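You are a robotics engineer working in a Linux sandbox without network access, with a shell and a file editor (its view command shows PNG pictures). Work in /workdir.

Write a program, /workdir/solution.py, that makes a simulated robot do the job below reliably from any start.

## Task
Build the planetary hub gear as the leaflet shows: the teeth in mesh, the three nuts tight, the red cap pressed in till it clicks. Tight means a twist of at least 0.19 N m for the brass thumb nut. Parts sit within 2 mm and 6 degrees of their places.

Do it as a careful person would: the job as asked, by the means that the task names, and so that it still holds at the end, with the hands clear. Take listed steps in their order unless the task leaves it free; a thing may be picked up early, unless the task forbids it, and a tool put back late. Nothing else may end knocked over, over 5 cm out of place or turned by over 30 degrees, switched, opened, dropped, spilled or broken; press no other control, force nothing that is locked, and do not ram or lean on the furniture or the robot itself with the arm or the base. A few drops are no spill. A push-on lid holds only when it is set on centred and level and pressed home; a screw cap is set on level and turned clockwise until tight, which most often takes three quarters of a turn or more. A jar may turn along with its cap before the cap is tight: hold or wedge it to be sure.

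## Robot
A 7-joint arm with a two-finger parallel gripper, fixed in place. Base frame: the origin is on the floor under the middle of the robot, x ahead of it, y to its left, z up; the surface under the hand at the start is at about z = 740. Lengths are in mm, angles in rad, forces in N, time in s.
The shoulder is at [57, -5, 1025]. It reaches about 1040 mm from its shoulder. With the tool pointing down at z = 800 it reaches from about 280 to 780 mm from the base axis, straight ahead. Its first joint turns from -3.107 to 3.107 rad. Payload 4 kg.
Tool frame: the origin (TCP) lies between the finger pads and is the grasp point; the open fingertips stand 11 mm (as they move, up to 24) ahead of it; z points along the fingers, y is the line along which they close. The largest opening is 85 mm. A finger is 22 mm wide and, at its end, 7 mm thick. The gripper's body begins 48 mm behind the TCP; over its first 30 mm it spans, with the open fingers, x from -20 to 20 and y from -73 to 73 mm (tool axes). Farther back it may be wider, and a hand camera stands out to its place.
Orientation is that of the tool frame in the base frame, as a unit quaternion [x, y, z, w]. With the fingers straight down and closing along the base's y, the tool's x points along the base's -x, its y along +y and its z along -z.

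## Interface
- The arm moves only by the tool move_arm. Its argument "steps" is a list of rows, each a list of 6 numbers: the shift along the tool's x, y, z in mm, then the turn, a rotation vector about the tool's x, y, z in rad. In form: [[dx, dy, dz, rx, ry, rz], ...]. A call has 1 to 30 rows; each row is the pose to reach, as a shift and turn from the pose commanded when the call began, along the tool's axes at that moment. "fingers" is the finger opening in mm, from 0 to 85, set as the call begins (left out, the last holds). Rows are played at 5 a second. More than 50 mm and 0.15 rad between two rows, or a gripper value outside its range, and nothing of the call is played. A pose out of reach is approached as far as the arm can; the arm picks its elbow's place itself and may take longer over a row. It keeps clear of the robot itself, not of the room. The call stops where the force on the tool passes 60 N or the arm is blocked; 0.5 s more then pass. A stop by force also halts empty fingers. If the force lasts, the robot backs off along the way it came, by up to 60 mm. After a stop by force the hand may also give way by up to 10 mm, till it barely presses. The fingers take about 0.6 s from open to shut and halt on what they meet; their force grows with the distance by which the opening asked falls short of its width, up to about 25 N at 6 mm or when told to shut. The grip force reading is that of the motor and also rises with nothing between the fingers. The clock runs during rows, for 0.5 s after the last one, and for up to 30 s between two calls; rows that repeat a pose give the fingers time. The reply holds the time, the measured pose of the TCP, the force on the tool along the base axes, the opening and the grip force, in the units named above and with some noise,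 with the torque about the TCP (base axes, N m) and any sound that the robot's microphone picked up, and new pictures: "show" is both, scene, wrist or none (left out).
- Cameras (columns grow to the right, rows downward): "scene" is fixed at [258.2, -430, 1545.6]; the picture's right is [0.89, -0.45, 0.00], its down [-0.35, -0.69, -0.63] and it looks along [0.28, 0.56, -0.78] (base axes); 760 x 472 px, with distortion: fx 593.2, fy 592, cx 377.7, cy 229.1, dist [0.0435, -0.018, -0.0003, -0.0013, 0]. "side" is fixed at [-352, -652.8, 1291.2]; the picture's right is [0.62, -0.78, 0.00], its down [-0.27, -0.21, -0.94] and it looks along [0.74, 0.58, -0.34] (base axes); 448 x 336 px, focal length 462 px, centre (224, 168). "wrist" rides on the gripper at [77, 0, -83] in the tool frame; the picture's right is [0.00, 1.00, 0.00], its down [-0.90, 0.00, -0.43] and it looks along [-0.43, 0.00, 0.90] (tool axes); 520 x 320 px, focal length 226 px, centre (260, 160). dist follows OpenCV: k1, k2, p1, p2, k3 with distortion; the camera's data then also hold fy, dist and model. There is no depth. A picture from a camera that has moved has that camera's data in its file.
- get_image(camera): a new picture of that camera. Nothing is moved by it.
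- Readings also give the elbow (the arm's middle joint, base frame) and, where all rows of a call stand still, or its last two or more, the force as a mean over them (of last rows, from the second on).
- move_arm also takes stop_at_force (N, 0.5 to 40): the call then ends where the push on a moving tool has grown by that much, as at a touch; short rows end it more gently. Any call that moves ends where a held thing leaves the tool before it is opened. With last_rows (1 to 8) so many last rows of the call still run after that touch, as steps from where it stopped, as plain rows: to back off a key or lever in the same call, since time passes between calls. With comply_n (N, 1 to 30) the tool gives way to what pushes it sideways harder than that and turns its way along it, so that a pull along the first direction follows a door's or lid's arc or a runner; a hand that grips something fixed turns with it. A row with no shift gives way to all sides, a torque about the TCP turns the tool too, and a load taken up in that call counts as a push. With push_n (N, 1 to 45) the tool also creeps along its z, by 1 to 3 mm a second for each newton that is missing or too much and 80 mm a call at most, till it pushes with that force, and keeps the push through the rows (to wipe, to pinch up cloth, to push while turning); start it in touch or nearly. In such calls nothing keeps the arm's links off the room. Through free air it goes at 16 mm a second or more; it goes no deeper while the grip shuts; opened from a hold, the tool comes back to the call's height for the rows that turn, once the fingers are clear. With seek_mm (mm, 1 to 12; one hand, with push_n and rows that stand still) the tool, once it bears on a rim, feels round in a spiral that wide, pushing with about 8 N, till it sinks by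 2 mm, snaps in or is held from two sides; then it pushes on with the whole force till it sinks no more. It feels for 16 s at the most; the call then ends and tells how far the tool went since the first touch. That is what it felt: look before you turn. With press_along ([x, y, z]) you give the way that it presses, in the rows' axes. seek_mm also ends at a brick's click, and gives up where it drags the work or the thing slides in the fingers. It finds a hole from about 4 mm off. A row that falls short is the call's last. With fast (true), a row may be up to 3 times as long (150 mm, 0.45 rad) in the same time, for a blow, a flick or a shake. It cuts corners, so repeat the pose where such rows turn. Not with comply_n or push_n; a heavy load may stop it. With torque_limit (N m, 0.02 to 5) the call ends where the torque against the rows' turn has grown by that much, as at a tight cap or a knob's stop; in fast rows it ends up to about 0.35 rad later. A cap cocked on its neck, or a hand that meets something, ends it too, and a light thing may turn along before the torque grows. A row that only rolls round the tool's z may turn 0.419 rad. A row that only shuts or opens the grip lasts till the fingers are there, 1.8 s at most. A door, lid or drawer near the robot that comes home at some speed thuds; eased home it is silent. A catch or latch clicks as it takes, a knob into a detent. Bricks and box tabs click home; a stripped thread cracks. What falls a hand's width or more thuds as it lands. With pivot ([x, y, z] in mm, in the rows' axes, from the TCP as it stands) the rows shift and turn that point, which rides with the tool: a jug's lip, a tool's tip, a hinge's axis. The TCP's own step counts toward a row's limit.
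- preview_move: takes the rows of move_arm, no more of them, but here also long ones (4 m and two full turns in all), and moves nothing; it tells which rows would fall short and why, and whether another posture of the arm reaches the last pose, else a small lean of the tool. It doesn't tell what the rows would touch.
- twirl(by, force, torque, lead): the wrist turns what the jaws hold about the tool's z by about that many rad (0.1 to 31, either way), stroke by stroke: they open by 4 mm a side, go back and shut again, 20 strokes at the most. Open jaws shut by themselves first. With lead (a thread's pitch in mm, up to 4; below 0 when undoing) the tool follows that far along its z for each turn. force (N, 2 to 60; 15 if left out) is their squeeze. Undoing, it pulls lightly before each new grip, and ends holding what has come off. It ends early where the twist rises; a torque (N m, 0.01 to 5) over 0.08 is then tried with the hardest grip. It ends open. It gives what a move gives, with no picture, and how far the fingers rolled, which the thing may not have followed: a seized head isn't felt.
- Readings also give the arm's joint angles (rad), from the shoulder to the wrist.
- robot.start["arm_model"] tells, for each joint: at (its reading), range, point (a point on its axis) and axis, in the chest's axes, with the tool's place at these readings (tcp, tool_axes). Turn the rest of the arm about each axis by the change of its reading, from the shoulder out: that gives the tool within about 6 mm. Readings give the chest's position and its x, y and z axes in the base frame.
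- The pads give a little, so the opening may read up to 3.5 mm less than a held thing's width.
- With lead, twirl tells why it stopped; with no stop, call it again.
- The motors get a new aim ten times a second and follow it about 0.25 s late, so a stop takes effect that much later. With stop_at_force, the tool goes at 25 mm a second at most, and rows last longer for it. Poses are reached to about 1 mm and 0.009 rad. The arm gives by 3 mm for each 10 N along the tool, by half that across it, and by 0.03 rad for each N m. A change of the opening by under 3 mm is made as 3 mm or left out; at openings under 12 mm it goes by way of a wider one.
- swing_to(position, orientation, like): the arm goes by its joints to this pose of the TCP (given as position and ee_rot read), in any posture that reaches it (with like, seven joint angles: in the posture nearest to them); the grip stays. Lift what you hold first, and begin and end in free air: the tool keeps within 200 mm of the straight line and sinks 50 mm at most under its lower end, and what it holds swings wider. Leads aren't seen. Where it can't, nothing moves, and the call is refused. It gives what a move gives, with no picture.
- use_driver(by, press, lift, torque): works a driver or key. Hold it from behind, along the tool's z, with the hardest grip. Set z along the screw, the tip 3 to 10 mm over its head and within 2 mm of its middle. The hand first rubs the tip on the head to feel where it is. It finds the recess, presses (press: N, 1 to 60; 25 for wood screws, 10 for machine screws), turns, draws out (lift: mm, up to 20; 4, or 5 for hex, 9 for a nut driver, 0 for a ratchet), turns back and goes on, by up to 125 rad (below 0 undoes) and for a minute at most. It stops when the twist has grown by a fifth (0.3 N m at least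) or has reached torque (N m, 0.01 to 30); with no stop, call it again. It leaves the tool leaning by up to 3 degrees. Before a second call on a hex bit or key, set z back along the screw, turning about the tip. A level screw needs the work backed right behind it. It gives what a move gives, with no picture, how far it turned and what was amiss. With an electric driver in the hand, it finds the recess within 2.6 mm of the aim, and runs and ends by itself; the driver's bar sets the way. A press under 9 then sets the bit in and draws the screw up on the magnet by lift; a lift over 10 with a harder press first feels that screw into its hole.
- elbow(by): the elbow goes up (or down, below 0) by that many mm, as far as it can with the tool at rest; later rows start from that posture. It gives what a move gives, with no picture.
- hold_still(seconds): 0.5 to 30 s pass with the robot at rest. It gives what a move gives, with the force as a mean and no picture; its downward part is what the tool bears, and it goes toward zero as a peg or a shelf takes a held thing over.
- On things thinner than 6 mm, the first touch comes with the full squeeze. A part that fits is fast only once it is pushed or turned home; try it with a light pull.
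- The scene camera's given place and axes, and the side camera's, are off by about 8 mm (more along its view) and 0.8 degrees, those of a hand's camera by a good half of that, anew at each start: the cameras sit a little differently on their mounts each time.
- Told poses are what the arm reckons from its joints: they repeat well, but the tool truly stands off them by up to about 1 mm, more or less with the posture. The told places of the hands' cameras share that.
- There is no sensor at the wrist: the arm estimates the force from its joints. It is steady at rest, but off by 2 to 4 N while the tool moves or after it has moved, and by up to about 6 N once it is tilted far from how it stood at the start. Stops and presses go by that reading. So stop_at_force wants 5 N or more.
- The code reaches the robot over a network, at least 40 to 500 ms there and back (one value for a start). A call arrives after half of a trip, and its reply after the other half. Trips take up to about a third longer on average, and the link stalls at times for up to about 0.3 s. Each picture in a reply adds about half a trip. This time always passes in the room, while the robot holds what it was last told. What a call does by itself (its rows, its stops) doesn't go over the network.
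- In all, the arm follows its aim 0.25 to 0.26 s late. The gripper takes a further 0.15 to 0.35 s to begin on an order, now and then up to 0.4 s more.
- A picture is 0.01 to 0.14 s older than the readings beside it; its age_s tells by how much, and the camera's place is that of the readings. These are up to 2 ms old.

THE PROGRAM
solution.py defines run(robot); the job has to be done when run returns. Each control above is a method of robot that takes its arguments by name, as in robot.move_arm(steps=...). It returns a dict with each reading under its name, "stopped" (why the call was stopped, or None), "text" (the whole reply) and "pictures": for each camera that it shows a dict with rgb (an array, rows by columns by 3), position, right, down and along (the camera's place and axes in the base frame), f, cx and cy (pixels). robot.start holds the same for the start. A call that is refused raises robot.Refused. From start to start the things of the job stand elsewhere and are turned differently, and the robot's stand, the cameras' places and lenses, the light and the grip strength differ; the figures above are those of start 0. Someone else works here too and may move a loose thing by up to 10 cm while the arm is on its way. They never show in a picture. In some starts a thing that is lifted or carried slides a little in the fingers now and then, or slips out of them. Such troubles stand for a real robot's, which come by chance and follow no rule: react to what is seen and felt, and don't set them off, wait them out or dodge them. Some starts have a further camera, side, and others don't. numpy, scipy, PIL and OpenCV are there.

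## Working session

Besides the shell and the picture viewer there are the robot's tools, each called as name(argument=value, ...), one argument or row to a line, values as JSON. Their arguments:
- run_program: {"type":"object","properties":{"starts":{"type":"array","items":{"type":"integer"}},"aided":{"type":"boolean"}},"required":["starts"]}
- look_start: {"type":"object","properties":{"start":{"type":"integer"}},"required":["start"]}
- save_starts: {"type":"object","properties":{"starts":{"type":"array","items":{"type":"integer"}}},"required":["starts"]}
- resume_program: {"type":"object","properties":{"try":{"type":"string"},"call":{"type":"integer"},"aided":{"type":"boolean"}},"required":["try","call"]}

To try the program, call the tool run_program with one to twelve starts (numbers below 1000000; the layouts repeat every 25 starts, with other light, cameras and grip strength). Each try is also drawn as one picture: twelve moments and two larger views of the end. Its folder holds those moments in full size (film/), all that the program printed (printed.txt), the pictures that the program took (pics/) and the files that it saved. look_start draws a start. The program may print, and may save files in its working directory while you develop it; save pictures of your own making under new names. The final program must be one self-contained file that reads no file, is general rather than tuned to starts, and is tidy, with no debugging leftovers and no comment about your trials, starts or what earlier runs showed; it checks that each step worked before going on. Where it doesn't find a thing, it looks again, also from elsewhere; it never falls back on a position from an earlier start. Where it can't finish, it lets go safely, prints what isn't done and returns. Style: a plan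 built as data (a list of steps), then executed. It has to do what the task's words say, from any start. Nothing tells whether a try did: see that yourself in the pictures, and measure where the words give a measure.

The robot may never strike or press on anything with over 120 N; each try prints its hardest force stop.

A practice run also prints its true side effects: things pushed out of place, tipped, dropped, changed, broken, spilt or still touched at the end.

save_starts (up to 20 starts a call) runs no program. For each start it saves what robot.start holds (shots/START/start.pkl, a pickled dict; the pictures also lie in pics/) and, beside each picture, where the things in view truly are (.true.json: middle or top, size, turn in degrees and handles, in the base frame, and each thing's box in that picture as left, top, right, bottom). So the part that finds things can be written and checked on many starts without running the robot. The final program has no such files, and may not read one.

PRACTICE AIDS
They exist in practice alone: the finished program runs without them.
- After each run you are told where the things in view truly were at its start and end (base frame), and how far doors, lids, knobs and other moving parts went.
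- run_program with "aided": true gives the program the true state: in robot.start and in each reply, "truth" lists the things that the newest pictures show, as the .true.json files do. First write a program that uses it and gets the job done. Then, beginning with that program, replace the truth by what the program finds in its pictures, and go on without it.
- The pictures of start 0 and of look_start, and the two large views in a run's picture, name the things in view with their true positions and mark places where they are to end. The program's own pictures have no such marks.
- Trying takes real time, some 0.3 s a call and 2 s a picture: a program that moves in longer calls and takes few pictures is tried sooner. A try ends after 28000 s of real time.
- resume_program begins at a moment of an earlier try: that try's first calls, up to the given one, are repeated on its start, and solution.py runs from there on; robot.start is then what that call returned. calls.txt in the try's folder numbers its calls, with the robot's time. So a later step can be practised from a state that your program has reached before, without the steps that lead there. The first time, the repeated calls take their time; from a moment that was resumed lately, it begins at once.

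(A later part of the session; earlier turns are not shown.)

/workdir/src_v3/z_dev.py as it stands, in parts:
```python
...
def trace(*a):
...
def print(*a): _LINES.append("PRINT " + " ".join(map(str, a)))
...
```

```bash
cd /workdir && cat > tmp/p2.py <<'E'
import glob,sys,collections,numpy as np
from numpy import float64
rows=[]
for f in sorted(glob.glob(f'runs/{sys.argv[1]}_*/trace.txt')):
    for l in open(f):
        if 'PINCH' in l:
            d=eval(l.split('PINCH ')[1]); d['run']=f.split('/')[1]; rows.append(d)
print(len(rows))
def tab(keys):
    g=collections.defaultdict(list)
    for d in rows: g[tuple(d[k] for k in keys)].append(d)
    for k in sorted(g):
        v=g[k]; ok=[d for d in v if d['up']>5]
        print(dict(zip(keys,k)),f"{len(ok)}/{len(v)}",'tilts',sorted(round(d['tilt'] or 0) for d in ok),'z0',np.round(np.median([d['z0'] for d in v]),1),'off',np.round(np.median([d['off'] for d in v]),1))
tab(['lean','press']); print(); tab(['lean','back']); print(); tab(['lean','close'])
E
python3 tmp/p2.py 018; grep -h "calib" runs/018_*/trace.txt; grep -h "TROUBLE\|STOPPED" runs/018_*/trace.txt | cut -c1-170
```

```text
259
{'lean': 0.0, 'press': 3} 1/13 tilts [0] z0 0.4 off 0.7
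{'lean': 0.0, 'press': 12} 2/24 tilts [0, 0] z0 0.4 off 1.6
{'lean': 0.0, 'press': 22} 1/28 tilts [0] z0 0.4 off 1.6
{'lean': 0.15, 'press': 3} 1/18 tilts [0] z0 0.4 off 0.4
{'lean': 0.15, 'press': 12} 3/13 tilts [0, 0, 0] z0 0.5 off 1.1
{'lean': 0.15, 'press': 22} 3/21 tilts [0, 0, 0] z0 0.5 off 1.4
{'lean': 0.3, 'press': 3} 2/19 tilts [0, 0] z0 0.3 off 0.5
{'lean': 0.3, 'press': 12} 3/18 tilts [0, 0, 1] z0 0.6 off 1.0
{'lean': 0.3, 'press': 22} 8/19 tilts [0, 0, 0, 0, 0, 1, 2, 2] z0 0.4 off 1.0
{'lean': 0.45, 'press': 3} 8/22 tilts [0, 0, 0, 0, 0, 0, 0, 1] z0 0.4 off 0.0
{'lean': 0.45, 'press': 12} 7/18 tilts [0, 0, 0, 0, 0, 0, 2] z0 0.5 off 0.9
{'lean': 0.45, 'press': 22} 8/17 tilts [0, 0, 0, 0, 0, 0, 1, 2] z0 0.7 off 1.0
{'lean': 0.75, 'press': 3} 2/6 tilts [0, 0] z0 0.2 off 0.3
{'lean': 0.75, 'press': 12} 4/12 tilts [0, 0, 0, 0] z0 0.2 off 0.8
{'lean': 0.75, 'press': 22} 4/11 tilts [0, 1, 1, 1] z0 0.2 off 1.2

{'lean': 0.0, 'back': 11.0} 4/65 tilts [0, 0, 0, 0] z0 0.4 off 1.4
{'lean': 0.15, 'back': 3.0} 7/26 tilts [0, 0, 0, 0, 0, 0, 0] z0 0.5 off 0.6
{'lean': 0.15, 'back': 6.0} 0/26 tilts [] z0 0.5 off 1.1
{'lean': 0.3, 'back': 2.0} 10/32 tilts [0, 0, 0, 0, 0, 0, 0, 0, 1, 2] z0 0.4 off 0.9
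{'lean': 0.3, 'back': 4.0} 3/24 tilts [0, 1, 2] z0 0.4 off 0.7
{'lean': 0.45, 'back': 1.0} 12/29 tilts [0, 0, 0, 0, 0, 0, 0, 0, 0, 0, 0, 0] z0 0.5 off 0.6
{'lean': 0.45, 'back': 2.5} 11/28 tilts [0, 0, 0, 0, 0, 0, 0, 1, 1, 2, 2] z0 0.4 off 0.3
{'lean': 0.75, 'back': 0.0} 6/14 tilts [0, 0, 0, 0, 0, 1] z0 0.2 off 1.1
{'lean': 0.75, 'back': 1.2} 4/15 tilts [0, 0, 1, 1] z0 0.2 off 0.8

{'lean': 0.0, 'close': 0.0} 3/30 tilts [0, 0, 0] z0 0.4 off 1.6
{'lean': 0.0, 'close': 24.0} 1/35 tilts [0] z0 0.4 off 1.3
{'lean': 0.15, 'close': 0.0} 5/24 tilts [0, 0, 0, 0, 0] z0 0.5 off 1.3
{'lean': 0.15, 'close': 24.0} 2/28 tilts [0, 0] z0 0.5 off 0.5
{'lean': 0.3, 'close': 0.0} 9/28 tilts [0, 0, 0, 0, 0, 0, 1, 2, 2] z0 0.4 off 1.0
{'lean': 0.3, 'close': 24.0} 4/28 tilts [0, 0, 0, 1] z0 0.4 off 0.5
{'lean': 0.45, 'close': 0.0} 14/25 tilts [0, 0, 0, 0, 0, 0, 0, 0, 0, 0, 0, 0, 1, 2] z0 0.4 off 0.6
{'lean': 0.45, 'close': 24.0} 9/32 tilts [0, 0, 0, 0, 0, 0, 0, 1, 2] z0 0.6 off 0.3
{'lean': 0.75, 'close': 0.0} 2/12 tilts [0, 0] z0 0.2 off 1.2
{'lean': 0.75, 'close': 24.0} 8/17 tilts [0, 0, 0, 0, 0, 1, 1, 1] z0 0.2 off 0.6
[37] calib [ -1.341  -1.783   9.033  -0.011  -0.006   0.001 511.067 131.719   0.774  -0.284   0.336] 739.8 0.085 [5.41 7.46 0.02]
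[34] calib [ -2.219   1.725   7.862   0.003  -0.004  -0.003 658.214 231.55    0.071  -0.186   0.282] 739.9 0.082 [5.96 8.24 0.04]
[37] calib [  1.864  -0.58    5.164   0.002   0.008  -0.    464.785 318.307   1.937  -0.052   0.212] 739.5 0.088 [5.99 5.25 0.04]
[37] calib [  3.204  -0.496   3.494  -0.007   0.002  -0.005 469.324 219.828   0.354  -0.669   0.605] 739.5 0.096 [8.37 4.21 0.  ]
[37] calib [ -1.974  -1.051  -0.041  -0.007   0.006  -0.005 604.937 169.579   0.105   0.041   0.148] 739.4 0.091 [1.84 2.06 0.  ]
[34] calib [  2.555  -3.688   2.546  -0.002   0.003  -0.005 689.551 292.039   1.19   -0.398   0.392] 739.7 0.104 [5.77 8.64 0.  ]
[34] calib [ -0.822  -2.738  -4.785  -0.001  -0.002  -0.013 696.953 155.383   0.832  -0.476   0.393] 740.0 0.088 [6.11 6.08 0.  ]
[34] calib [  0.379  -4.572   6.143  -0.004  -0.002   0.01  662.465 235.418   1.19   -0.361   0.311] 739.1 0.077 [3.51 5.18 0.01]
[34] calib [  4.425  -1.377  -1.499  -0.009   0.007  -0.011 602.467 274.614   0.042  -0.139   0.232] 739.9 0.091 [10.94  8.01  0.  ]
[34] calib [  2.634  -0.162  -0.535   0.004  -0.004  -0.006 611.041 188.847   0.077  -0.069   0.113] 739.4 0.069 [2.96 3.31 0.  ]
[37] calib [  1.07   -1.917  -4.917  -0.      0.009  -0.031 581.599 242.561   2.082  -0.435   0.347] 739.3 0.145 [4.43 6.41 0.01]
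[37] calib [  2.318   2.333   1.354  -0.001   0.001   0.002 574.883 102.749   0.065  -0.468   0.391] 739.8 0.097 [6.63 5.74 0.  ]
[108] STOPPED stopped in row 1: the held thing left the tool; the commanded pose is now the measured one [642.0, -9.2, 766.9]
[109] STOPPED stopped in row 3: the held thing left the tool; the commanded pose is now the measured one [641.7, -9.6, 776.2]
[117] STOPPED stopped in row 1: the held thing left the tool; the commanded pose is now the measured one [655.1, -2.6, 768.0]
[147] STOPPED stopped in row 5: the held thing left the tool; the commanded pose is now the measured one [656.0, 0.3, 776.8]
[156] STOPPED stopped in row 2: the held thing left the tool; the commanded pose is now the measured one [658.4, 0.7, 765.5]
[165] STOPPED stopped in row 3: the held thing left the tool; the commanded pose is now the measured one [657.6, 6.1, 765.8]
[196] STOPPED stopped in row 5: the held thing left the tool; the commanded pose is now the measured one [640.8, -9.7, 770.9]
[204] STOPPED stopped in row 1: the held thing left the tool; the commanded pose is now the measured one [656.4, -12.9, 767.3]
[216] STOPPED stopped in row 5: the held thing left the tool; the commanded pose is now the measured one [654.0, -8.2, 776.9]
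[234] STOPPED stopped in row 2: the held thing left the tool; the commanded pose is now the measured one [653.7, -11.8, 765.7]
[243] STOPPED stopped in row 1: the held thing left the tool; the commanded pose is now the measured one [657.1, -11.6, 766.2]
[252] STOPPED stopped in row 4: the held thing left the tool; the commanded pose is now the measured one [653.5, -8.7, 773.2]
[261] STOPPED stopped in row 4: the held thing left the tool; the commanded pose is now the measured one [654.7, -13.1, 775.3]
[269] STOPPED stopped in row 1: the held thing left the tool; the commanded pose is now the measured one [657.1, -19.0, 765.7]
[280] STOPPED stopped in row 1: the held thing left the tool; the commanded pose is now the measured one [653.3, -18.4, 780.1]
[61] STOPPED stopped in row 4: the held thing left the tool; the commanded pose is now the measured one [609.7, -110.1, 777.1]
[70] STOPPED stopped in row 5: the held thing left the tool; the commanded pose is now the measured one [610.1, -110.2, 775.3]
[79] STOPPED stopped in row 1: the held thing left the tool; the commanded pose is now the measured one [610.6, -107.6, 766.3]
[117] STOPPED stopped in row 4: the held thing left the tool; the commanded pose is now the measured one [602.7, -108.1, 777.0]
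[126] STOPPED stopped in row 5: the held thing left the tool; the commanded pose is now the measured one [601.2, -109.7, 773.6]
[134] STOPPED stopped in row 1: the held thing left the tool; the commanded pose is now the measured one [610.2, -111.9, 767.3]
[135] STOPPED stopped in row 3: the held thing left the tool; the commanded pose is now the measured one [610.7, -112.0, 775.7]
[143] STOPPED stopped in row 1: the held thing left the tool; the commanded pose is now the measured one [611.1, -112.3, 766.0]
[155] STOPPED stopped in row 3: the held thing left the tool; the commanded pose is now the measured one [609.3, -115.9, 773.0]
[163] STOPPED stopped in row 1: the held thing left the tool; the commanded pose is now the measured one [614.5, -119.2, 767.2]
[186] STOPPED stopped in row 5: the held thing left the tool; the commanded pose is now the measured one [609.9, -109.7, 774.9]
[195] STOPPED stopped in row 4: the held thing left the tool; the commanded pose is now the measured one [610.6, -111.0, 778.8]
[204] STOPPED stopped in row 1: the held thing left the tool; the commanded pose is now the measured one [611.4, -112.6, 766.3]
[213] STOPPED stopped in row 5: the held thing left the tool; the commanded pose is now the measured one [606.6, -111.1, 773.1]
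[222] STOPPED stopped in row 6: the held thing left the tool; the commanded pose is now the measured one [598.7, -107.0, 779.4]
[230] STOPPED stopped in row 1: the held thing left the tool; the commanded pose is now the measured one [608.3, -112.4, 767.8]
[252] STOPPED stopped in row 1: the held thing left the tool; the commanded pose is now the measured one [611.4, -114.2, 768.2]
[253] STOPPED stopped in row 3: the held thing left the tool; the commanded pose is now the measured one [610.8, -114.9, 776.5]
[272] STOPPED stopped in row 1: the held thing left the tool; the commanded pose is now the measured one [616.9, -112.6, 765.6]
[274] STOPPED stopped in row 1: the held thing left the tool; the commanded pose is now the measured one [617.2, -111.6, 786.0]
[63] TROUBLE the hand does not get to its place
[69] TROUBLE the hand does not get to its place
[106] TROUBLE the hand does not get to its place
[113] STOPPED stopped in row 1: the held thing left the tool; the commanded pose is now the measured one [411.9, 169.6, 764.9]
[121] TROUBLE the hand does not get to its place
[127] TROUBLE the hand does not get to its place
[133] STOPPED stopped in row 1: the held thing left the tool; the commanded pose is now the measured one [410.2, 169.6, 767.9]
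[157] STOPPED stopped in row 4: the held thing left the tool; the commanded pose is now the measured one [411.0, 166.7, 768.4]
[165] STOPPED stopped in row 1: the held thing left the tool; the commanded pose is now the measured one [410.8, 169.0, 765.9]
[176] TROUBLE the hand does not get to its place
[183] STOPPED stopped in row 5: the held thing left the tool; the commanded pose is now the measured one [410.5, 170.2, 776.6]
[196] STOPPED stopped in row 1: the held thing left the tool; the commanded pose is now the measured one [411.4, 171.1, 777.8]
[204] STOPPED stopped in row 3: the held thing left the tool; the commanded pose is now the measured one [408.6, 178.4, 769.4]
[212] TROUBLE the hand does not get to its place
[221] STOPPED stopped in row 6: the held thing left the tool; the commanded pose is now the measured one [407.4, 178.7, 777.7]
[229] TROUBLE the hand does not get to its place
[236] STOPPED stopped in row 1: the held thing left the tool; the commanded pose is now the measured one [409.2, 178.6, 766.2]
[245] STOPPED stopped in row 6: the held thing left the tool; the commanded pose is now the measured one [414.3, 174.4, 775.5]
[59] STOPPED stopped in row 5: the held thing left the tool; the commanded pose is now the measured one [450.2, 8.8, 775.6]
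[68] STOPPED stopped in row 3: the held thing left the tool; the commanded pose is now the measured one [452.0, 8.2, 771.6]
[77] STOPPED stopped in row 5: the held thing left the tool; the commanded pose is now the measured one [453.0, 8.0, 776.5]
[97] STOPPED stopped in row 6: the held thing left the tool; the commanded pose is now the measured one [450.3, 10.1, 774.2]
[105] TROUBLE the hand does not get to its place
[123] STOPPED stopped in row 3: the held thing left the tool; the commanded pose is now the measured one [447.0, 8.2, 775.4]
[131] TROUBLE the hand does not get to its place
[137] TROUBLE the hand does not get to its place
[143] TROUBLE the hand does not get to its place
[149] TROUBLE the hand does not get to its place
[156] STOPPED stopped in row 3: the held thing left the tool; the commanded pose is now the measured one [451.6, 9.2, 774.9]
[164] TROUBLE the hand does not get to its place
[170] TROUBLE the hand does not get to its place
[188] STOPPED stopped in row 5: the held thing left the tool; the commanded pose is now the measured one [449.2, 9.8, 772.4]
[196] STOPPED stopped in row 1: the held thing left the tool; the commanded pose is now the measured one [453.7, 3.1, 767.4]
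[208] STOPPED stopped in row 6: the held thing left the tool; the commanded pose is now the measured one [456.6, 0.2, 776.9]
[216] STOPPED stopped in row 1: the held thing left the tool; the commanded pose is now the measured one [449.3, 1.3, 766.5]
[217] STOPPED stopped in row 3: the held thing left the tool; the commanded pose is now the measured one [448.3, 0.9, 775.9]
[226] STOPPED stopped in row 4: the held thing left the tool; the commanded pose is now the measured one [451.9, 0.8, 768.6]
[245] TROUBLE the hand does not get to its place
[63] STOPPED stopped in row 1: the held thing left the tool; the commanded pose is now the measured one [617.8, -49.2, 766.8]
[84] STOPPED stopped in row 4: the held thing left the tool; the commanded pose is now the measured one [616.1, -53.1, 777.7]
[103] STOPPED stopped in row 1: the held thing left the tool; the commanded pose is now the measured one [612.1, -47.0, 780.0]
[120] STOPPED stopped in row 6: the held thing left the tool; the commanded pose is now the measured one [617.9, -51.1, 774.5]
[138] STOPPED stopped in row 5: the held thing left the tool; the commanded pose is now the measured one [614.9, -50.9, 776.2]
[146] STOPPED stopped in row 1: the held thing left the tool; the commanded pose is now the measured one [620.1, -50.4, 767.2]
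[176] STOPPED stopped in row 4: the held thing left the tool; the commanded pose is now the measured one [618.4, -52.7, 775.6]
[185] STOPPED stopped in row 4: the held thing left the tool; the commanded pose is now the measured one [621.2, -52.6, 773.8]
[203] STOPPED stopped in row 3: the held thing left the tool; the commanded pose is now the measured one [624.2, -52.2, 773.6]
[232] STOPPED stopped in row 5: the held thing left the tool; the commanded pose is now the measured one [610.5, -51.3, 776.8]
[270] STOPPED stopped in row 4: the held thing left the tool; the commanded pose is now the measured one [600.7, -48.2, 769.7]
[58] STOPPED stopped in row 1: the held thing left the tool; the commanded pose is now the measured one [532.2, 312.4, 765.7]
[69] STOPPED stopped in row 1: the held thing left the tool; the commanded pose is now the measured one [538.2, 308.3, 765.7]
[70] STOPPED stopped in row 3: the held thing left the tool; the commanded pose is now the measured one [538.2, 308.2, 775.2]
[79] STOPPED stopped in row 4: the held thing left the tool; the commanded pose is now the measured one [536.9, 303.4, 775.9]
[102] STOPPED stopped in row 4: the held thing left the tool; the commanded pose is now the measured one [530.0, 310.7, 769.1]
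[111] STOPPED stopped in row 5: the held thing left the tool; the commanded pose is now the measured one [462.2, 288.1, 777.4]
[119] STOPPED stopped in row 1: the held thing left the tool; the commanded pose is now the measured one [466.0, 292.0, 767.8]
[131] STOPPED stopped in row 5: the held thing left the tool; the commanded pose is now the measured one [465.3, 288.7, 773.0]
[151] STOPPED stopped in row 4: the held thing left the tool; the commanded pose is now the measured one [485.7, 304.3, 771.4]
[197] STOPPED stopped in row 4: the held thing left the tool; the commanded pose is now the measured one [506.4, 309.4, 771.2]
[224] STOPPED stopped in row 4: the held thing left the tool; the commanded pose is now the measured one [501.9, 325.3, 770.6]
[242] STOPPED stopped in row 5: the held thing left the tool; the commanded pose is now the measured one [502.6, 324.3, 774.7]
[251] STOPPED stopped in row 4: the held thing left the tool; the commanded pose is now the measured one [509.7, 318.5, 776.9]
[271] STOPPED stopped in row 6: the held thing left the tool; the commanded pose is now the measured one [525.1, 310.0, 774.8]
[64] STOPPED stopped in row 1: the held thing left the tool; the commanded pose is now the measured one [601.6, -32.3, 779.4]
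[75] STOPPED stopped in row 4: the held thing left the tool; the commanded pose is now the measured one [610.8, -32.6, 776.7]
[85] STOPPED stopped in row 1: the held thing left the tool; the commanded pose is now the measured one [612.5, -33.4, 780.4]
[105] STOPPED stopped in row 6: the held thing left the tool; the commanded pose is now the measured one [611.0, -29.9, 775.9]
[113] STOPPED stopped in row 1: the held thing left the tool; the commanded pose is now the measured one [613.3, -32.5, 766.1]
[114] STOPPED stopped in row 3: the held thing left the tool; the commanded pose is now the measured one [613.6, -32.6, 773.6]
[123] STOPPED stopped in row 5: the held thing left the tool; the commanded pose is now the measured one [612.1, -35.9, 775.5]
[140] STOPPED stopped in row 1: the held thing left the tool; the commanded pose is now the measured one [615.1, -36.7, 767.8]
[161] STOPPED stopped in row 3: the held thing left the tool; the commanded pose is now the measured one [619.2, -35.1, 773.8]
[170] STOPPED stopped in row 3: the held thing left the tool; the commanded pose is now the measured one [618.9, -35.9, 774.5]
[188] STOPPED stopped in row 4: the held thing left the tool; the commanded pose is now the measured one [617.5, -38.1, 776.4]
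[205] STOPPED stopped in row 1: the held thing left the tool; the commanded pose is now the measured one [622.8, -40.1, 767.9]
[235] STOPPED stopped in row 4: the held thing left the tool; the commanded pose is now the measured one [618.6, -35.8, 769.3]
[244] STOPPED stopped in row 4: the held thing left the tool; the commanded pose is now the measured one [615.8, -39.8, 776.8]
[263] STOPPED stopped in row 1: the held thing left the tool; the commanded pose is now the measured one [613.0, -28.9, 767.4]
[275] STOPPED stopped in row 4: the held thing left the tool; the commanded pose is now the measured one [610.1, -33.0, 773.0]
[52] STOPPED stopped in row 4: the held thing left the tool; the commanded pose is now the measured one [590.3, 69.2, 770.1]
[87] STOPPED stopped in row 1: the held thing left the tool; the commanded pose is now the measured one [594.4, 78.5, 766.5]
[129] STOPPED stopped in row 1: the held thing left the tool; the commanded pose is now the measured one [596.0, 72.2, 766.8]
[142] STOPPED stopped in row 1: the held thing left the tool; the commanded pose is now the measured one [590.5, 63.2, 779.7]
[159] STOPPED stopped in row 4: the held thing left the tool; the commanded pose is now the measured one [587.1, 59.7, 772.5]
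[177] STOPPED stopped in row 4: the held thing left the tool; the commanded pose is now the measured one [599.6, 53.4, 776.0]
[186] STOPPED stopped in row 6: the held thing left the tool; the commanded pose is now the measured one [599.6, 54.1, 775.8]
[195] STOPPED stopped in row 4: the held thing left the tool; the commanded pose is now the measured one [598.2, 60.3, 770.8]
[223] STOPPED stopped in row 1: the held thing left the tool; the commanded pose is now the measured one [599.1, 70.0, 766.8]
[249] STOPPED stopped in row 3: the held thing left the tool; the commanded pose is now the measured one [581.3, 68.7, 769.1]
[257] STOPPED stopped in row 3: the held thing left the tool; the commanded pose is now the measured one [590.9, 77.4, 771.0]
[265] STOPPED stopped in row 1: the held thing left the tool; the commanded pose is now the measured one [588.2, 78.8, 765.9]
[274] STOPPED stopped in row 1: the held thing left the tool; the commanded pose is now the measured one [593.3, 99.2, 767.8]
[73] STOPPED stopped in row 4: the held thing left the tool; the commanded pose is now the measured one [431.1, 111.1, 775.6]
[103] TROUBLE the hand does not get to its place
[118] STOPPED stopped in row 1: the held thing left the tool; the commanded pose is now the measured one [431.5, 109.8, 765.5]
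[129] STOPPED stopped in row 1: the force on the tool passed its limit at 60 N (the readings are from after the stop); the commanded pose is now the measured one [433.8, 
[130] STOPPED stopped in row 3: the held thing left the tool; the commanded pose is now the measured one [433.3, 106.1, 775.1]
[138] TROUBLE the hand does not get to its place
[145] STOPPED stopped in row 1: the held thing left the tool; the commanded pose is now the measured one [436.9, 100.2, 766.4]
[154] STOPPED stopped in row 4: the held thing left the tool; the commanded pose is now the measured one [437.8, 102.4, 770.1]
[186] TROUBLE the hand does not get to its place
[203] STOPPED stopped in row 1: the held thing left the tool; the commanded pose is now the measured one [427.9, 109.5, 780.2]
[211] STOPPED stopped in row 6: the held thing left the tool; the commanded pose is now the measured one [436.4, 103.7, 776.7]
[219] TROUBLE the hand does not get to its place
[226] STOPPED stopped in row 4: the held thing left the tool; the commanded pose is now the measured one [434.0, 101.8, 774.4]
[234] STOPPED stopped in row 1: the held thing left the tool; the commanded pose is now the measured one [436.5, 101.3, 765.8]
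[247] STOPPED stopped in row 1: the held thing left the tool; the commanded pose is now the measured one [443.0, 96.8, 778.8]
[263] TROUBLE the hand does not get to its place
[51] STOPPED stopped in row 4: the held thing left the tool; the commanded pose is now the measured one [569.2, 50.5, 776.9]
[100] STOPPED stopped in row 1: the held thing left the tool; the commanded pose is now the measured one [571.6, 49.2, 765.3]
[112] STOPPED stopped in row 4: the held thing left the tool; the commanded pose is now the measured one [568.4, 48.7, 775.0]
[154] STOPPED stopped in row 4: the held thing left the tool; the commanded pose is now the measured one [560.5, 48.8, 774.1]
[184] STOPPED stopped in row 1: the held thing left the tool; the commanded pose is now the measured one [575.3, 52.3, 778.5]
[203] STOPPED stopped in row 5: the held thing left the tool; the commanded pose is now the measured one [568.6, 50.8, 775.9]
[235] STOPPED stopped in row 5: the held thing left the tool; the commanded pose is now the measured one [561.5, 47.9, 771.6]
[265] STOPPED stopped in row 1: the held thing left the tool; the commanded pose is now the measured one [562.0, 48.0, 778.7]
[275] STOPPED stopped in row 1: the held thing left the tool; the commanded pose is now the measured one [573.4, 42.7, 765.2]
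[287] STOPPED stopped in row 4: the held thing left the tool; the commanded pose is now the measured one [564.4, 46.2, 775.0]
[62] TROUBLE the hand does not get to its place
[68] TROUBLE the hand does not get to its place
[76] STOPPED stopped in row 1: the held thing left the tool; the commanded pose is now the measured one [450.8, -10.6, 778.6]
[83] STOPPED stopped in row 1: the held thing left the tool; the commanded pose is now the measured one [453.1, -14.7, 765.0]
[94] TROUBLE the hand does not get to its place
[111] STOPPED stopped in row 1: the held thing left the tool; the commanded pose is now the measured one [452.2, -8.2, 768.3]
[126] STOPPED stopped in row 3: the held thing left the tool; the commanded pose is now the measured one [449.3, -10.1, 769.5]
[144] TROUBLE the hand does not get to its place
[153] STOPPED stopped in row 1: the force on the tool passed its limit at 60 N (the readings are from after the stop); the commanded pose is now the measured one [449.7, 
[154] STOPPED stopped in row 3: the held thing left the tool; the commanded pose is now the measured one [449.4, -9.4, 773.4]
[162] TROUBLE the hand does not get to its place
[191] STOPPED stopped in row 4: the held thing left the tool; the commanded pose is now the measured one [451.0, -10.1, 771.7]
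[199] STOPPED stopped in row 1: the held thing left the tool; the commanded pose is now the measured one [447.8, -11.0, 766.3]
[213] STOPPED stopped in row 5: the held thing left the tool; the commanded pose is now the measured one [449.6, -9.3, 774.2]
[221] TROUBLE the hand does not get to its place
[231] STOPPED stopped in row 3: the held thing left the tool; the commanded pose is now the measured one [453.7, -8.3, 767.4]
[238] TROUBLE the hand does not get to its place
[244] TROUBLE the hand does not get to its place
[252] STOPPED stopped in row 1: the held thing left the tool; the commanded pose is now the measured one [451.1, -24.2, 769.1]
[58] STOPPED stopped in row 3: the held thing left the tool; the commanded pose is now the measured one [650.7, -50.2, 765.8]
[67] STOPPED stopped in row 5: the held thing left the tool; the commanded pose is now the measured one [652.6, -49.7, 776.2]
[76] STOPPED stopped in row 5: the held thing left the tool; the commanded pose is now the measured one [649.2, -50.1, 776.9]
[103] STOPPED stopped in row 4: the held thing left the tool; the commanded pose is now the measured one [649.4, -53.3, 777.1]
[111] STOPPED stopped in row 1: the held thing left the tool; the commanded pose is now the measured one [652.0, -53.7, 766.2]
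[133] STOPPED stopped in row 1: the held thing left the tool; the commanded pose is now the measured one [655.0, -63.0, 779.9]
[141] STOPPED stopped in row 4: the held thing left the tool; the commanded pose is now the measured one [651.7, -59.0, 777.5]
[171] STOPPED stopped in row 1: the held thing left the tool; the commanded pose is now the measured one [644.8, -53.0, 766.2]
[194] STOPPED stopped in row 1: the held thing left the tool; the commanded pose is now the measured one [643.7, -49.8, 766.8]
[205] STOPPED stopped in row 1: the held thing left the tool; the commanded pose is now the measured one [662.1, -51.5, 767.0]
[218] STOPPED stopped in row 1: the held thing left the tool; the commanded pose is now the measured one [658.1, -47.4, 780.6]
[225] STOPPED stopped in row 1: the held thing left the tool; the commanded pose is now the measured one [663.3, -43.1, 765.1]
[236] STOPPED stopped in row 1: the held thing left the tool; the commanded pose is now the measured one [665.0, -49.8, 767.5]
[247] STOPPED stopped in row 1: the held thing left the tool; the commanded pose is now the measured one [653.6, -51.4, 766.8]
[248] STOPPED stopped in row 3: the held thing left the tool; the commanded pose is now the measured one [653.6, -51.2, 777.6]
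[258] STOPPED stopped in row 1: the held thing left the tool; the commanded pose is now the measured one [663.7, -58.8, 780.0]
[284] STOPPED stopped in row 6: the held thing left the tool; the commanded pose is now the measured one [671.4, -60.4, 775.8]
```

```bash
cd /workdir && grep -H "calib" runs/01[057]_start8/trace.txt runs/01[57]_start15/trace.txt runs/01[57]_start3/trace.txt | cut -c1-200; cat >> tmp/p2.py <<'E'
if len(sys.argv)>2:
    for d in sorted(rows,key=lambda d:(d['lean'],d['back'],d['close'],d['press'])):
        if eval(sys.argv[2]): print(d['run'][9:],*[f"{k}={d[k]}" for k in 'lean back close press err off z0 z1 f0 f1 g1 gf g2 up moved'.split()])
E
python3 tmp/p2.py 018 "d['lean']==0.45" | tail -57; grep -B4 -m2 TROUBLE runs/018_start12/trace.txt | cut -c1-200
```

```text
runs/010_start8/trace.txt:[32] calib [  1.295  -2.09   -5.152  -0.001   0.004  -0.011 581.708 242.511   2.062 739.594  -0.425   0.366] 0.1011001551244739
runs/010_start8/trace.txt:[34] calib [  1.2951  -2.0882  -5.155   -0.0012   0.0041  -0.0113 581.7075 242.5105   2.062  739.6     -0.4247   0.3646] 0.10094912607060147
runs/017_start8/trace.txt:[34] calib [  1.446  -1.883  -5.016  -0.001   0.004  -0.013 581.687 242.481   2.063 739.6    -0.422   0.319] 0.1
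runs/017_start15/trace.txt:[37] calib [  2.973  -0.102   3.509  -0.006   0.002   0.003 469.235 219.824   0.346 739.6    -0.664   0.58 ] 0.106
runs/015_start3/trace.txt:[34] calib [  0.588  -4.888   6.431  -0.005  -0.002   0.006 662.426 235.39    1.193 739.     -0.401   0.224] 0.08
15 lean=0.45 back=1.0 close=0.0 press=3 err=-0.34 off=0.01 z0=0.8 z1=1.0 f0=1.7 f1=2.4 g1=24.8 gf=31.7 g2=24.8 up=14.5 moved=0.7
18 lean=0.45 back=1.0 close=0.0 press=3 err=-0.15 off=0.28 z0=0.4 z1=0.8 f0=3.6 f1=3.8 g1=24.9 gf=28.8 g2=24.9 up=15.3 moved=-1.0
3 lean=0.45 back=1.0 close=0.0 press=3 err=-0.61 off=0.14 z0=0.9 z1=1.0 f0=4.9 f1=4.4 g1=0.0 gf=35.2 g2=30.7 up=1.9 moved=4.6
6 lean=0.45 back=1.0 close=0.0 press=3 err=-0.78 off=0.55 z0=0.2 z1=1.0 f0=0.5 f1=2.8 g1=0.0 gf=10.5 g2=30.8 up=1.6 moved=1.0
6 lean=0.45 back=1.0 close=0.0 press=3 err=-0.84 off=0.47 z0=0.3 z1=0.7 f0=0.4 f1=2.8 g1=24.9 gf=19.4 g2=24.9 up=15.6 moved=-1.3
9 lean=0.45 back=1.0 close=0.0 press=3 err=-0.39 off=0.78 z0=0.4 z1=1.2 f0=0.8 f1=3.3 g1=0.0 gf=31.8 g2=30.8 up=1.2 moved=0.2
1 lean=0.45 back=1.0 close=0.0 press=12 err=0.27 off=1.17 z0=0.5 z1=1.6 f0=8.1 f1=2.0 g1=0.0 gf=12.3 g2=30.9 up=1.1 moved=0.0
15 lean=0.45 back=1.0 close=0.0 press=12 err=-0.41 off=0.01 z0=0.7 z1=1.0 f0=8.2 f1=8.3 g1=24.8 gf=32.1 g2=24.8 up=15.5 moved=-0.3
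3 lean=0.45 back=1.0 close=0.0 press=12 err=-0.63 off=0.88 z0=0.9 z1=1.2 f0=10.4 f1=9.8 g1=24.8 gf=44.8 g2=24.8 up=15.9 moved=-1.0
6 lean=0.45 back=1.0 close=0.0 press=12 err=0.06 off=1.05 z0=0.2 z1=0.6 f0=6.9 f1=6.8 g1=24.9 gf=19.4 g2=24.9 up=16.6 moved=0.0
1 lean=0.45 back=1.0 close=0.0 press=22 err=0.51 off=1.22 z0=0.4 z1=0.7 f0=11.9 f1=12.9 g1=25.2 gf=19.1 g2=0.0 up=1.1 moved=0.0
15 lean=0.45 back=1.0 close=0.0 press=22 err=0.34 off=1.71 z0=0.8 z1=1.5 f0=14.2 f1=14.1 g1=0.0 gf=2.7 g2=30.7 up=1.5 moved=0.1
4 lean=0.45 back=1.0 close=0.0 press=22 err=0.43 off=0.1 z0=0.2 z1=0.6 f0=15.2 f1=15.0 g1=24.9 gf=29.6 g2=24.9 up=15.1 moved=-1.0
6 lean=0.45 back=1.0 close=0.0 press=22 err=-0.78 off=2.53 z0=0.4 z1=0.4 f0=13.0 f1=9.9 g1=0.0 gf=9.4 g2=30.8 up=1.6 moved=-0.7
19 lean=0.45 back=1.0 close=24.0 press=3 err=0.21 off=-0.67 z0=0.2 z1=2.0 f0=1.6 f1=4.2 g1=21.6 gf=2.7 g2=0.0 up=1.0 moved=0.0
8 lean=0.45 back=1.0 close=24.0 press=3 err=0.65 off=-0.16 z0=2.0 z1=2.2 f0=2.7 f1=3.1 g1=25.2 gf=3.1 g2=24.8 up=13.7 moved=0.0
8 lean=0.45 back=1.0 close=24.0 press=3 err=0.99 off=-0.31 z0=1.6 z1=2.5 f0=3.2 f1=4.6 g1=24.8 gf=1.3 g2=0.0 up=1.7 moved=-0.1
9 lean=0.45 back=1.0 close=24.0 press=3 err=-0.52 off=0.15 z0=0.0 z1=0.5 f0=2.9 f1=3.0 g1=24.9 gf=5.8 g2=0.0 up=1.2 moved=0.1
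17 lean=0.45 back=1.0 close=24.0 press=12 err=0.09 off=0.86 z0=0.5 z1=2.0 f0=6.8 f1=9.8 g1=23.3 gf=5.4 g2=0.0 up=1.6 moved=1.2
19 lean=0.45 back=1.0 close=24.0 press=12 err=0.23 off=1.55 z0=0.5 z1=1.7 f0=5.7 f1=7.9 g1=23.6 gf=5.9 g2=0.0 up=1.0 moved=0.1
3 lean=0.45 back=1.0 close=24.0 press=12 err=-0.0 off=1.04 z0=1.0 z1=1.1 f0=10.1 f1=8.3 g1=24.8 gf=2.2 g2=0.0 up=1.9 moved=0.1
4 lean=0.45 back=1.0 close=24.0 press=12 err=0.82 off=0.63 z0=0.2 z1=-0.1 f0=8.7 f1=6.8 g1=33.6 gf=0.0 g2=24.9 up=1.1 moved=0.0
6 lean=0.45 back=1.0 close=24.0 press=12 err=-0.72 off=0.9 z0=0.3 z1=0.5 f0=6.7 f1=5.8 g1=25.5 gf=1.9 g2=24.9 up=15.6 moved=0.0
8 lean=0.45 back=1.0 close=24.0 press=12 err=1.58 off=-0.2 z0=1.9 z1=2.0 f0=9.3 f1=10.2 g1=24.8 gf=5.1 g2=24.8 up=14.7 moved=1.2
0 lean=0.45 back=1.0 close=24.0 press=22 err=0.38 off=2.95 z0=0.2 z1=2.4 f0=9.8 f1=1.8 g1=23.7 gf=0.0 g2=0.0 up=1.2 moved=0.9
12 lean=0.45 back=1.0 close=24.0 press=22 err=0.82 off=-0.29 z0=0.7 z1=0.7 f0=14.3 f1=17.9 g1=26.9 gf=3.6 g2=0.0 up=1.5 moved=1.0
12 lean=0.45 back=1.0 close=24.0 press=22 err=0.21 off=0.75 z0=0.7 z1=0.8 f0=18.0 f1=15.5 g1=25.2 gf=2.6 g2=0.0 up=1.5 moved=0.4
15 lean=0.45 back=1.0 close=24.0 press=22 err=-0.07 off=-0.07 z0=0.8 z1=1.2 f0=15.6 f1=16.9 g1=25.3 gf=1.8 g2=24.8 up=15.5 moved=-0.2
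3 lean=0.45 back=1.0 close=24.0 press=22 err=-0.5 off=1.61 z0=0.7 z1=1.1 f0=15.0 f1=12.3 g1=24.8 gf=12.3 g2=24.8 up=14.9 moved=-1.0
12 lean=0.45 back=2.5 close=0.0 press=3 err=0.09 off=0.01 z0=0.7 z1=1.0 f0=3.4 f1=3.2 g1=24.8 gf=24.4 g2=24.8 up=14.5 moved=-0.2
19 lean=0.45 back=2.5 close=0.0 press=3 err=0.31 off=0.56 z0=0.4 z1=2.3 f0=2.8 f1=6.4 g1=0.0 gf=27.5 g2=30.8 up=1.0 moved=3.3
19 lean=0.45 back=2.5 close=0.0 press=3 err=0.45 off=0.1 z0=0.1 z1=0.9 f0=2.5 f1=3.1 g1=24.8 gf=32.0 g2=24.8 up=15.0 moved=1.0
4 lean=0.45 back=2.5 close=0.0 press=3 err=0.54 off=-0.32 z0=0.2 z1=0.7 f0=1.8 f1=3.6 g1=24.9 gf=29.7 g2=24.9 up=15.1 moved=0.5
8 lean=0.45 back=2.5 close=0.0 press=3 err=1.16 off=-1.13 z0=1.9 z1=4.0 f0=2.8 f1=1.0 g1=0.0 gf=30.3 g2=30.8 up=1.7 moved=0.0
18 lean=0.45 back=2.5 close=0.0 press=12 err=0.23 off=0.91 z0=0.3 z1=0.8 f0=10.3 f1=10.4 g1=0.0 gf=19.0 g2=30.8 up=1.3 moved=-0.8
3 lean=0.45 back=2.5 close=0.0 press=12 err=-1.35 off=1.31 z0=0.8 z1=2.9 f0=7.8 f1=2.2 g1=0.0 gf=36.3 g2=30.7 up=1.9 moved=1.4
9 lean=0.45 back=2.5 close=0.0 press=12 err=-0.31 off=1.1 z0=0.3 z1=0.6 f0=7.4 f1=5.2 g1=24.9 gf=39.4 g2=24.9 up=16.2 moved=-1.0
1 lean=0.45 back=2.5 close=0.0 press=22 err=0.58 off=1.01 z0=0.3 z1=0.5 f0=12.5 f1=11.3 g1=24.8 gf=20.8 g2=24.8 up=15.1 moved=0.0
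8 lean=0.45 back=2.5 close=0.0 press=22 err=0.17 off=0.19 z0=1.4 z1=2.0 f0=15.7 f1=19.3 g1=24.8 gf=34.6 g2=24.8 up=14.7 moved=1.0
9 lean=0.45 back=2.5 close=0.0 press=22 err=-0.96 off=1.83 z0=0.1 z1=0.5 f0=11.1 f1=8.5 g1=24.9 gf=38.4 g2=24.9 up=16.2 moved=-2.0
1 lean=0.45 back=2.5 close=24.0 press=3 err=0.19 off=-0.25 z0=0.3 z1=0.9 f0=3.3 f1=4.8 g1=24.4 gf=0.0 g2=0.0 up=1.1 moved=1.0
15 lean=0.45 back=2.5 close=24.0 press=3 err=-0.62 off=-0.65 z0=0.9 z1=1.4 f0=2.3 f1=3.8 g1=24.0 gf=4.6 g2=0.0 up=1.5 moved=0.0
17 lean=0.45 back=2.5 close=24.0 press=3 err=-0.31 off=0.02 z0=0.6 z1=0.8 f0=3.6 f1=4.6 g1=24.8 gf=11.0 g2=0.0 up=1.6 moved=2.5
17 lean=0.45 back=2.5 close=24.0 press=3 err=-0.72 off=1.16 z0=0.6 z1=1.2 f0=2.2 f1=2.9 g1=24.4 gf=1.9 g2=0.0 up=1.6 moved=-0.0
18 lean=0.45 back=2.5 close=24.0 press=3 err=-0.06 off=-0.37 z0=0.5 z1=1.4 f0=5.0 f1=6.8 g1=23.2 gf=4.2 g2=0.0 up=1.3 moved=0.0
18 lean=0.45 back=2.5 close=24.0 press=3 err=0.26 off=-0.05 z0=0.4 z1=0.6 f0=5.1 f1=6.4 g1=24.9 gf=2.6 g2=24.9 up=15.3 moved=0.7
4 lean=0.45 back=2.5 close=24.0 press=3 err=1.06 off=0.17 z0=0.1 z1=0.6 f0=2.3 f1=2.6 g1=24.9 gf=1.4 g2=0.0 up=1.1 moved=0.6
0 lean=0.45 back=2.5 close=24.0 press=12 err=0.47 off=0.82 z0=0.2 z1=0.7 f0=4.7 f1=5.0 g1=24.7 gf=6.8 g2=0.0 up=1.2 moved=1.0
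17 lean=0.45 back=2.5 close=24.0 press=12 err=0.1 off=0.81 z0=0.4 z1=0.7 f0=8.3 f1=7.5 g1=24.8 gf=0.8 g2=24.8 up=15.6 moved=0.0
3 lean=0.45 back=2.5 close=24.0 press=12 err=-1.11 off=0.76 z0=0.7 z1=1.0 f0=9.2 f1=8.4 g1=24.8 gf=12.6 g2=0.0 up=1.9 moved=0.1
6 lean=0.45 back=2.5 close=24.0 press=12 err=-0.05 off=0.62 z0=0.3 z1=0.7 f0=6.8 f1=7.0 g1=24.4 gf=4.5 g2=0.0 up=1.6 moved=1.1
8 lean=0.45 back=2.5 close=24.0 press=12 err=0.55 off=-0.33 z0=2.0 z1=2.1 f0=9.9 f1=9.3 g1=24.8 gf=0.7 g2=0.0 up=1.7 moved=-0.1
15 lean=0.45 back=2.5 close=24.0 press=22 err=-0.29 off=0.33 z0=0.8 z1=1.2 f0=17.0 f1=-1.1 g1=25.3 gf=32.3 g2=0.0 up=1.5 moved=0.0
18 lean=0.45 back=2.5 close=24.0 press=22 err=-0.28 off=1.96 z0=0.4 z1=0.8 f0=14.1 f1=12.5 g1=24.9 gf=8.6 g2=0.0 up=1.3 moved=-0.4
6 lean=0.45 back=2.5 close=24.0 press=22 err=-0.9 off=0.95 z0=0.3 z1=0.7 f0=13.0 f1=12.4 g1=24.4 gf=9.4 g2=0.0 up=1.6 moved=1.0
8 lean=0.45 back=2.5 close=24.0 press=22 err=0.09 off=0.16 z0=1.2 z1=1.7 f0=16.2 f1=18.6 g1=25.2 gf=8.3 g2=24.8 up=15.7 moved=0.0
8 lean=0.45 back=2.5 close=24.0 press=22 err=0.29 off=0.36 z0=1.0 z1=1.2 f0=17.0 f1=1.2 g1=25.2 gf=6.6 g2=24.8 up=22.7 moved=1.3
[57] PINCH {'lean': 0.0, 'press': 3, 'close': 24.0, 'back': 11.0, 'err': 0.55, 'off': 0.39, 'touched': True, 'z0': 0.4, 'z1': 0.9, 'f0': 1.8, 'f1': 2.8, 'g1': 24.8, 'gf': 1.0, 'g2': 0.0, 'up': 1.5, 't
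[59] reaim [ 7.2  3.2 44.8] 0.4 [2.8, 0.3, 0.2]
[61] reaim [ 7.4  2.8 43.2] 0.391 [1.1, -0.1, 0.6]
[63] reaim [ 6.7  2.5 42.9] 0.382 [1.6, -0.1, -0.1]
[63] TROUBLE the hand does not get to its place
[65] reaim [2.6 0.8 0. ] 0.015 [0.1, -0.2, 1.5]
[67] reaim [2.6 0.8 0. ] 0.015 [0.1, -0.3, 1.6]
[69] reaim [2.6 0.8 0. ] 0.015 [0.2, -0.1, 1.6]
[69] TROUBLE the hand does not get to its place
```

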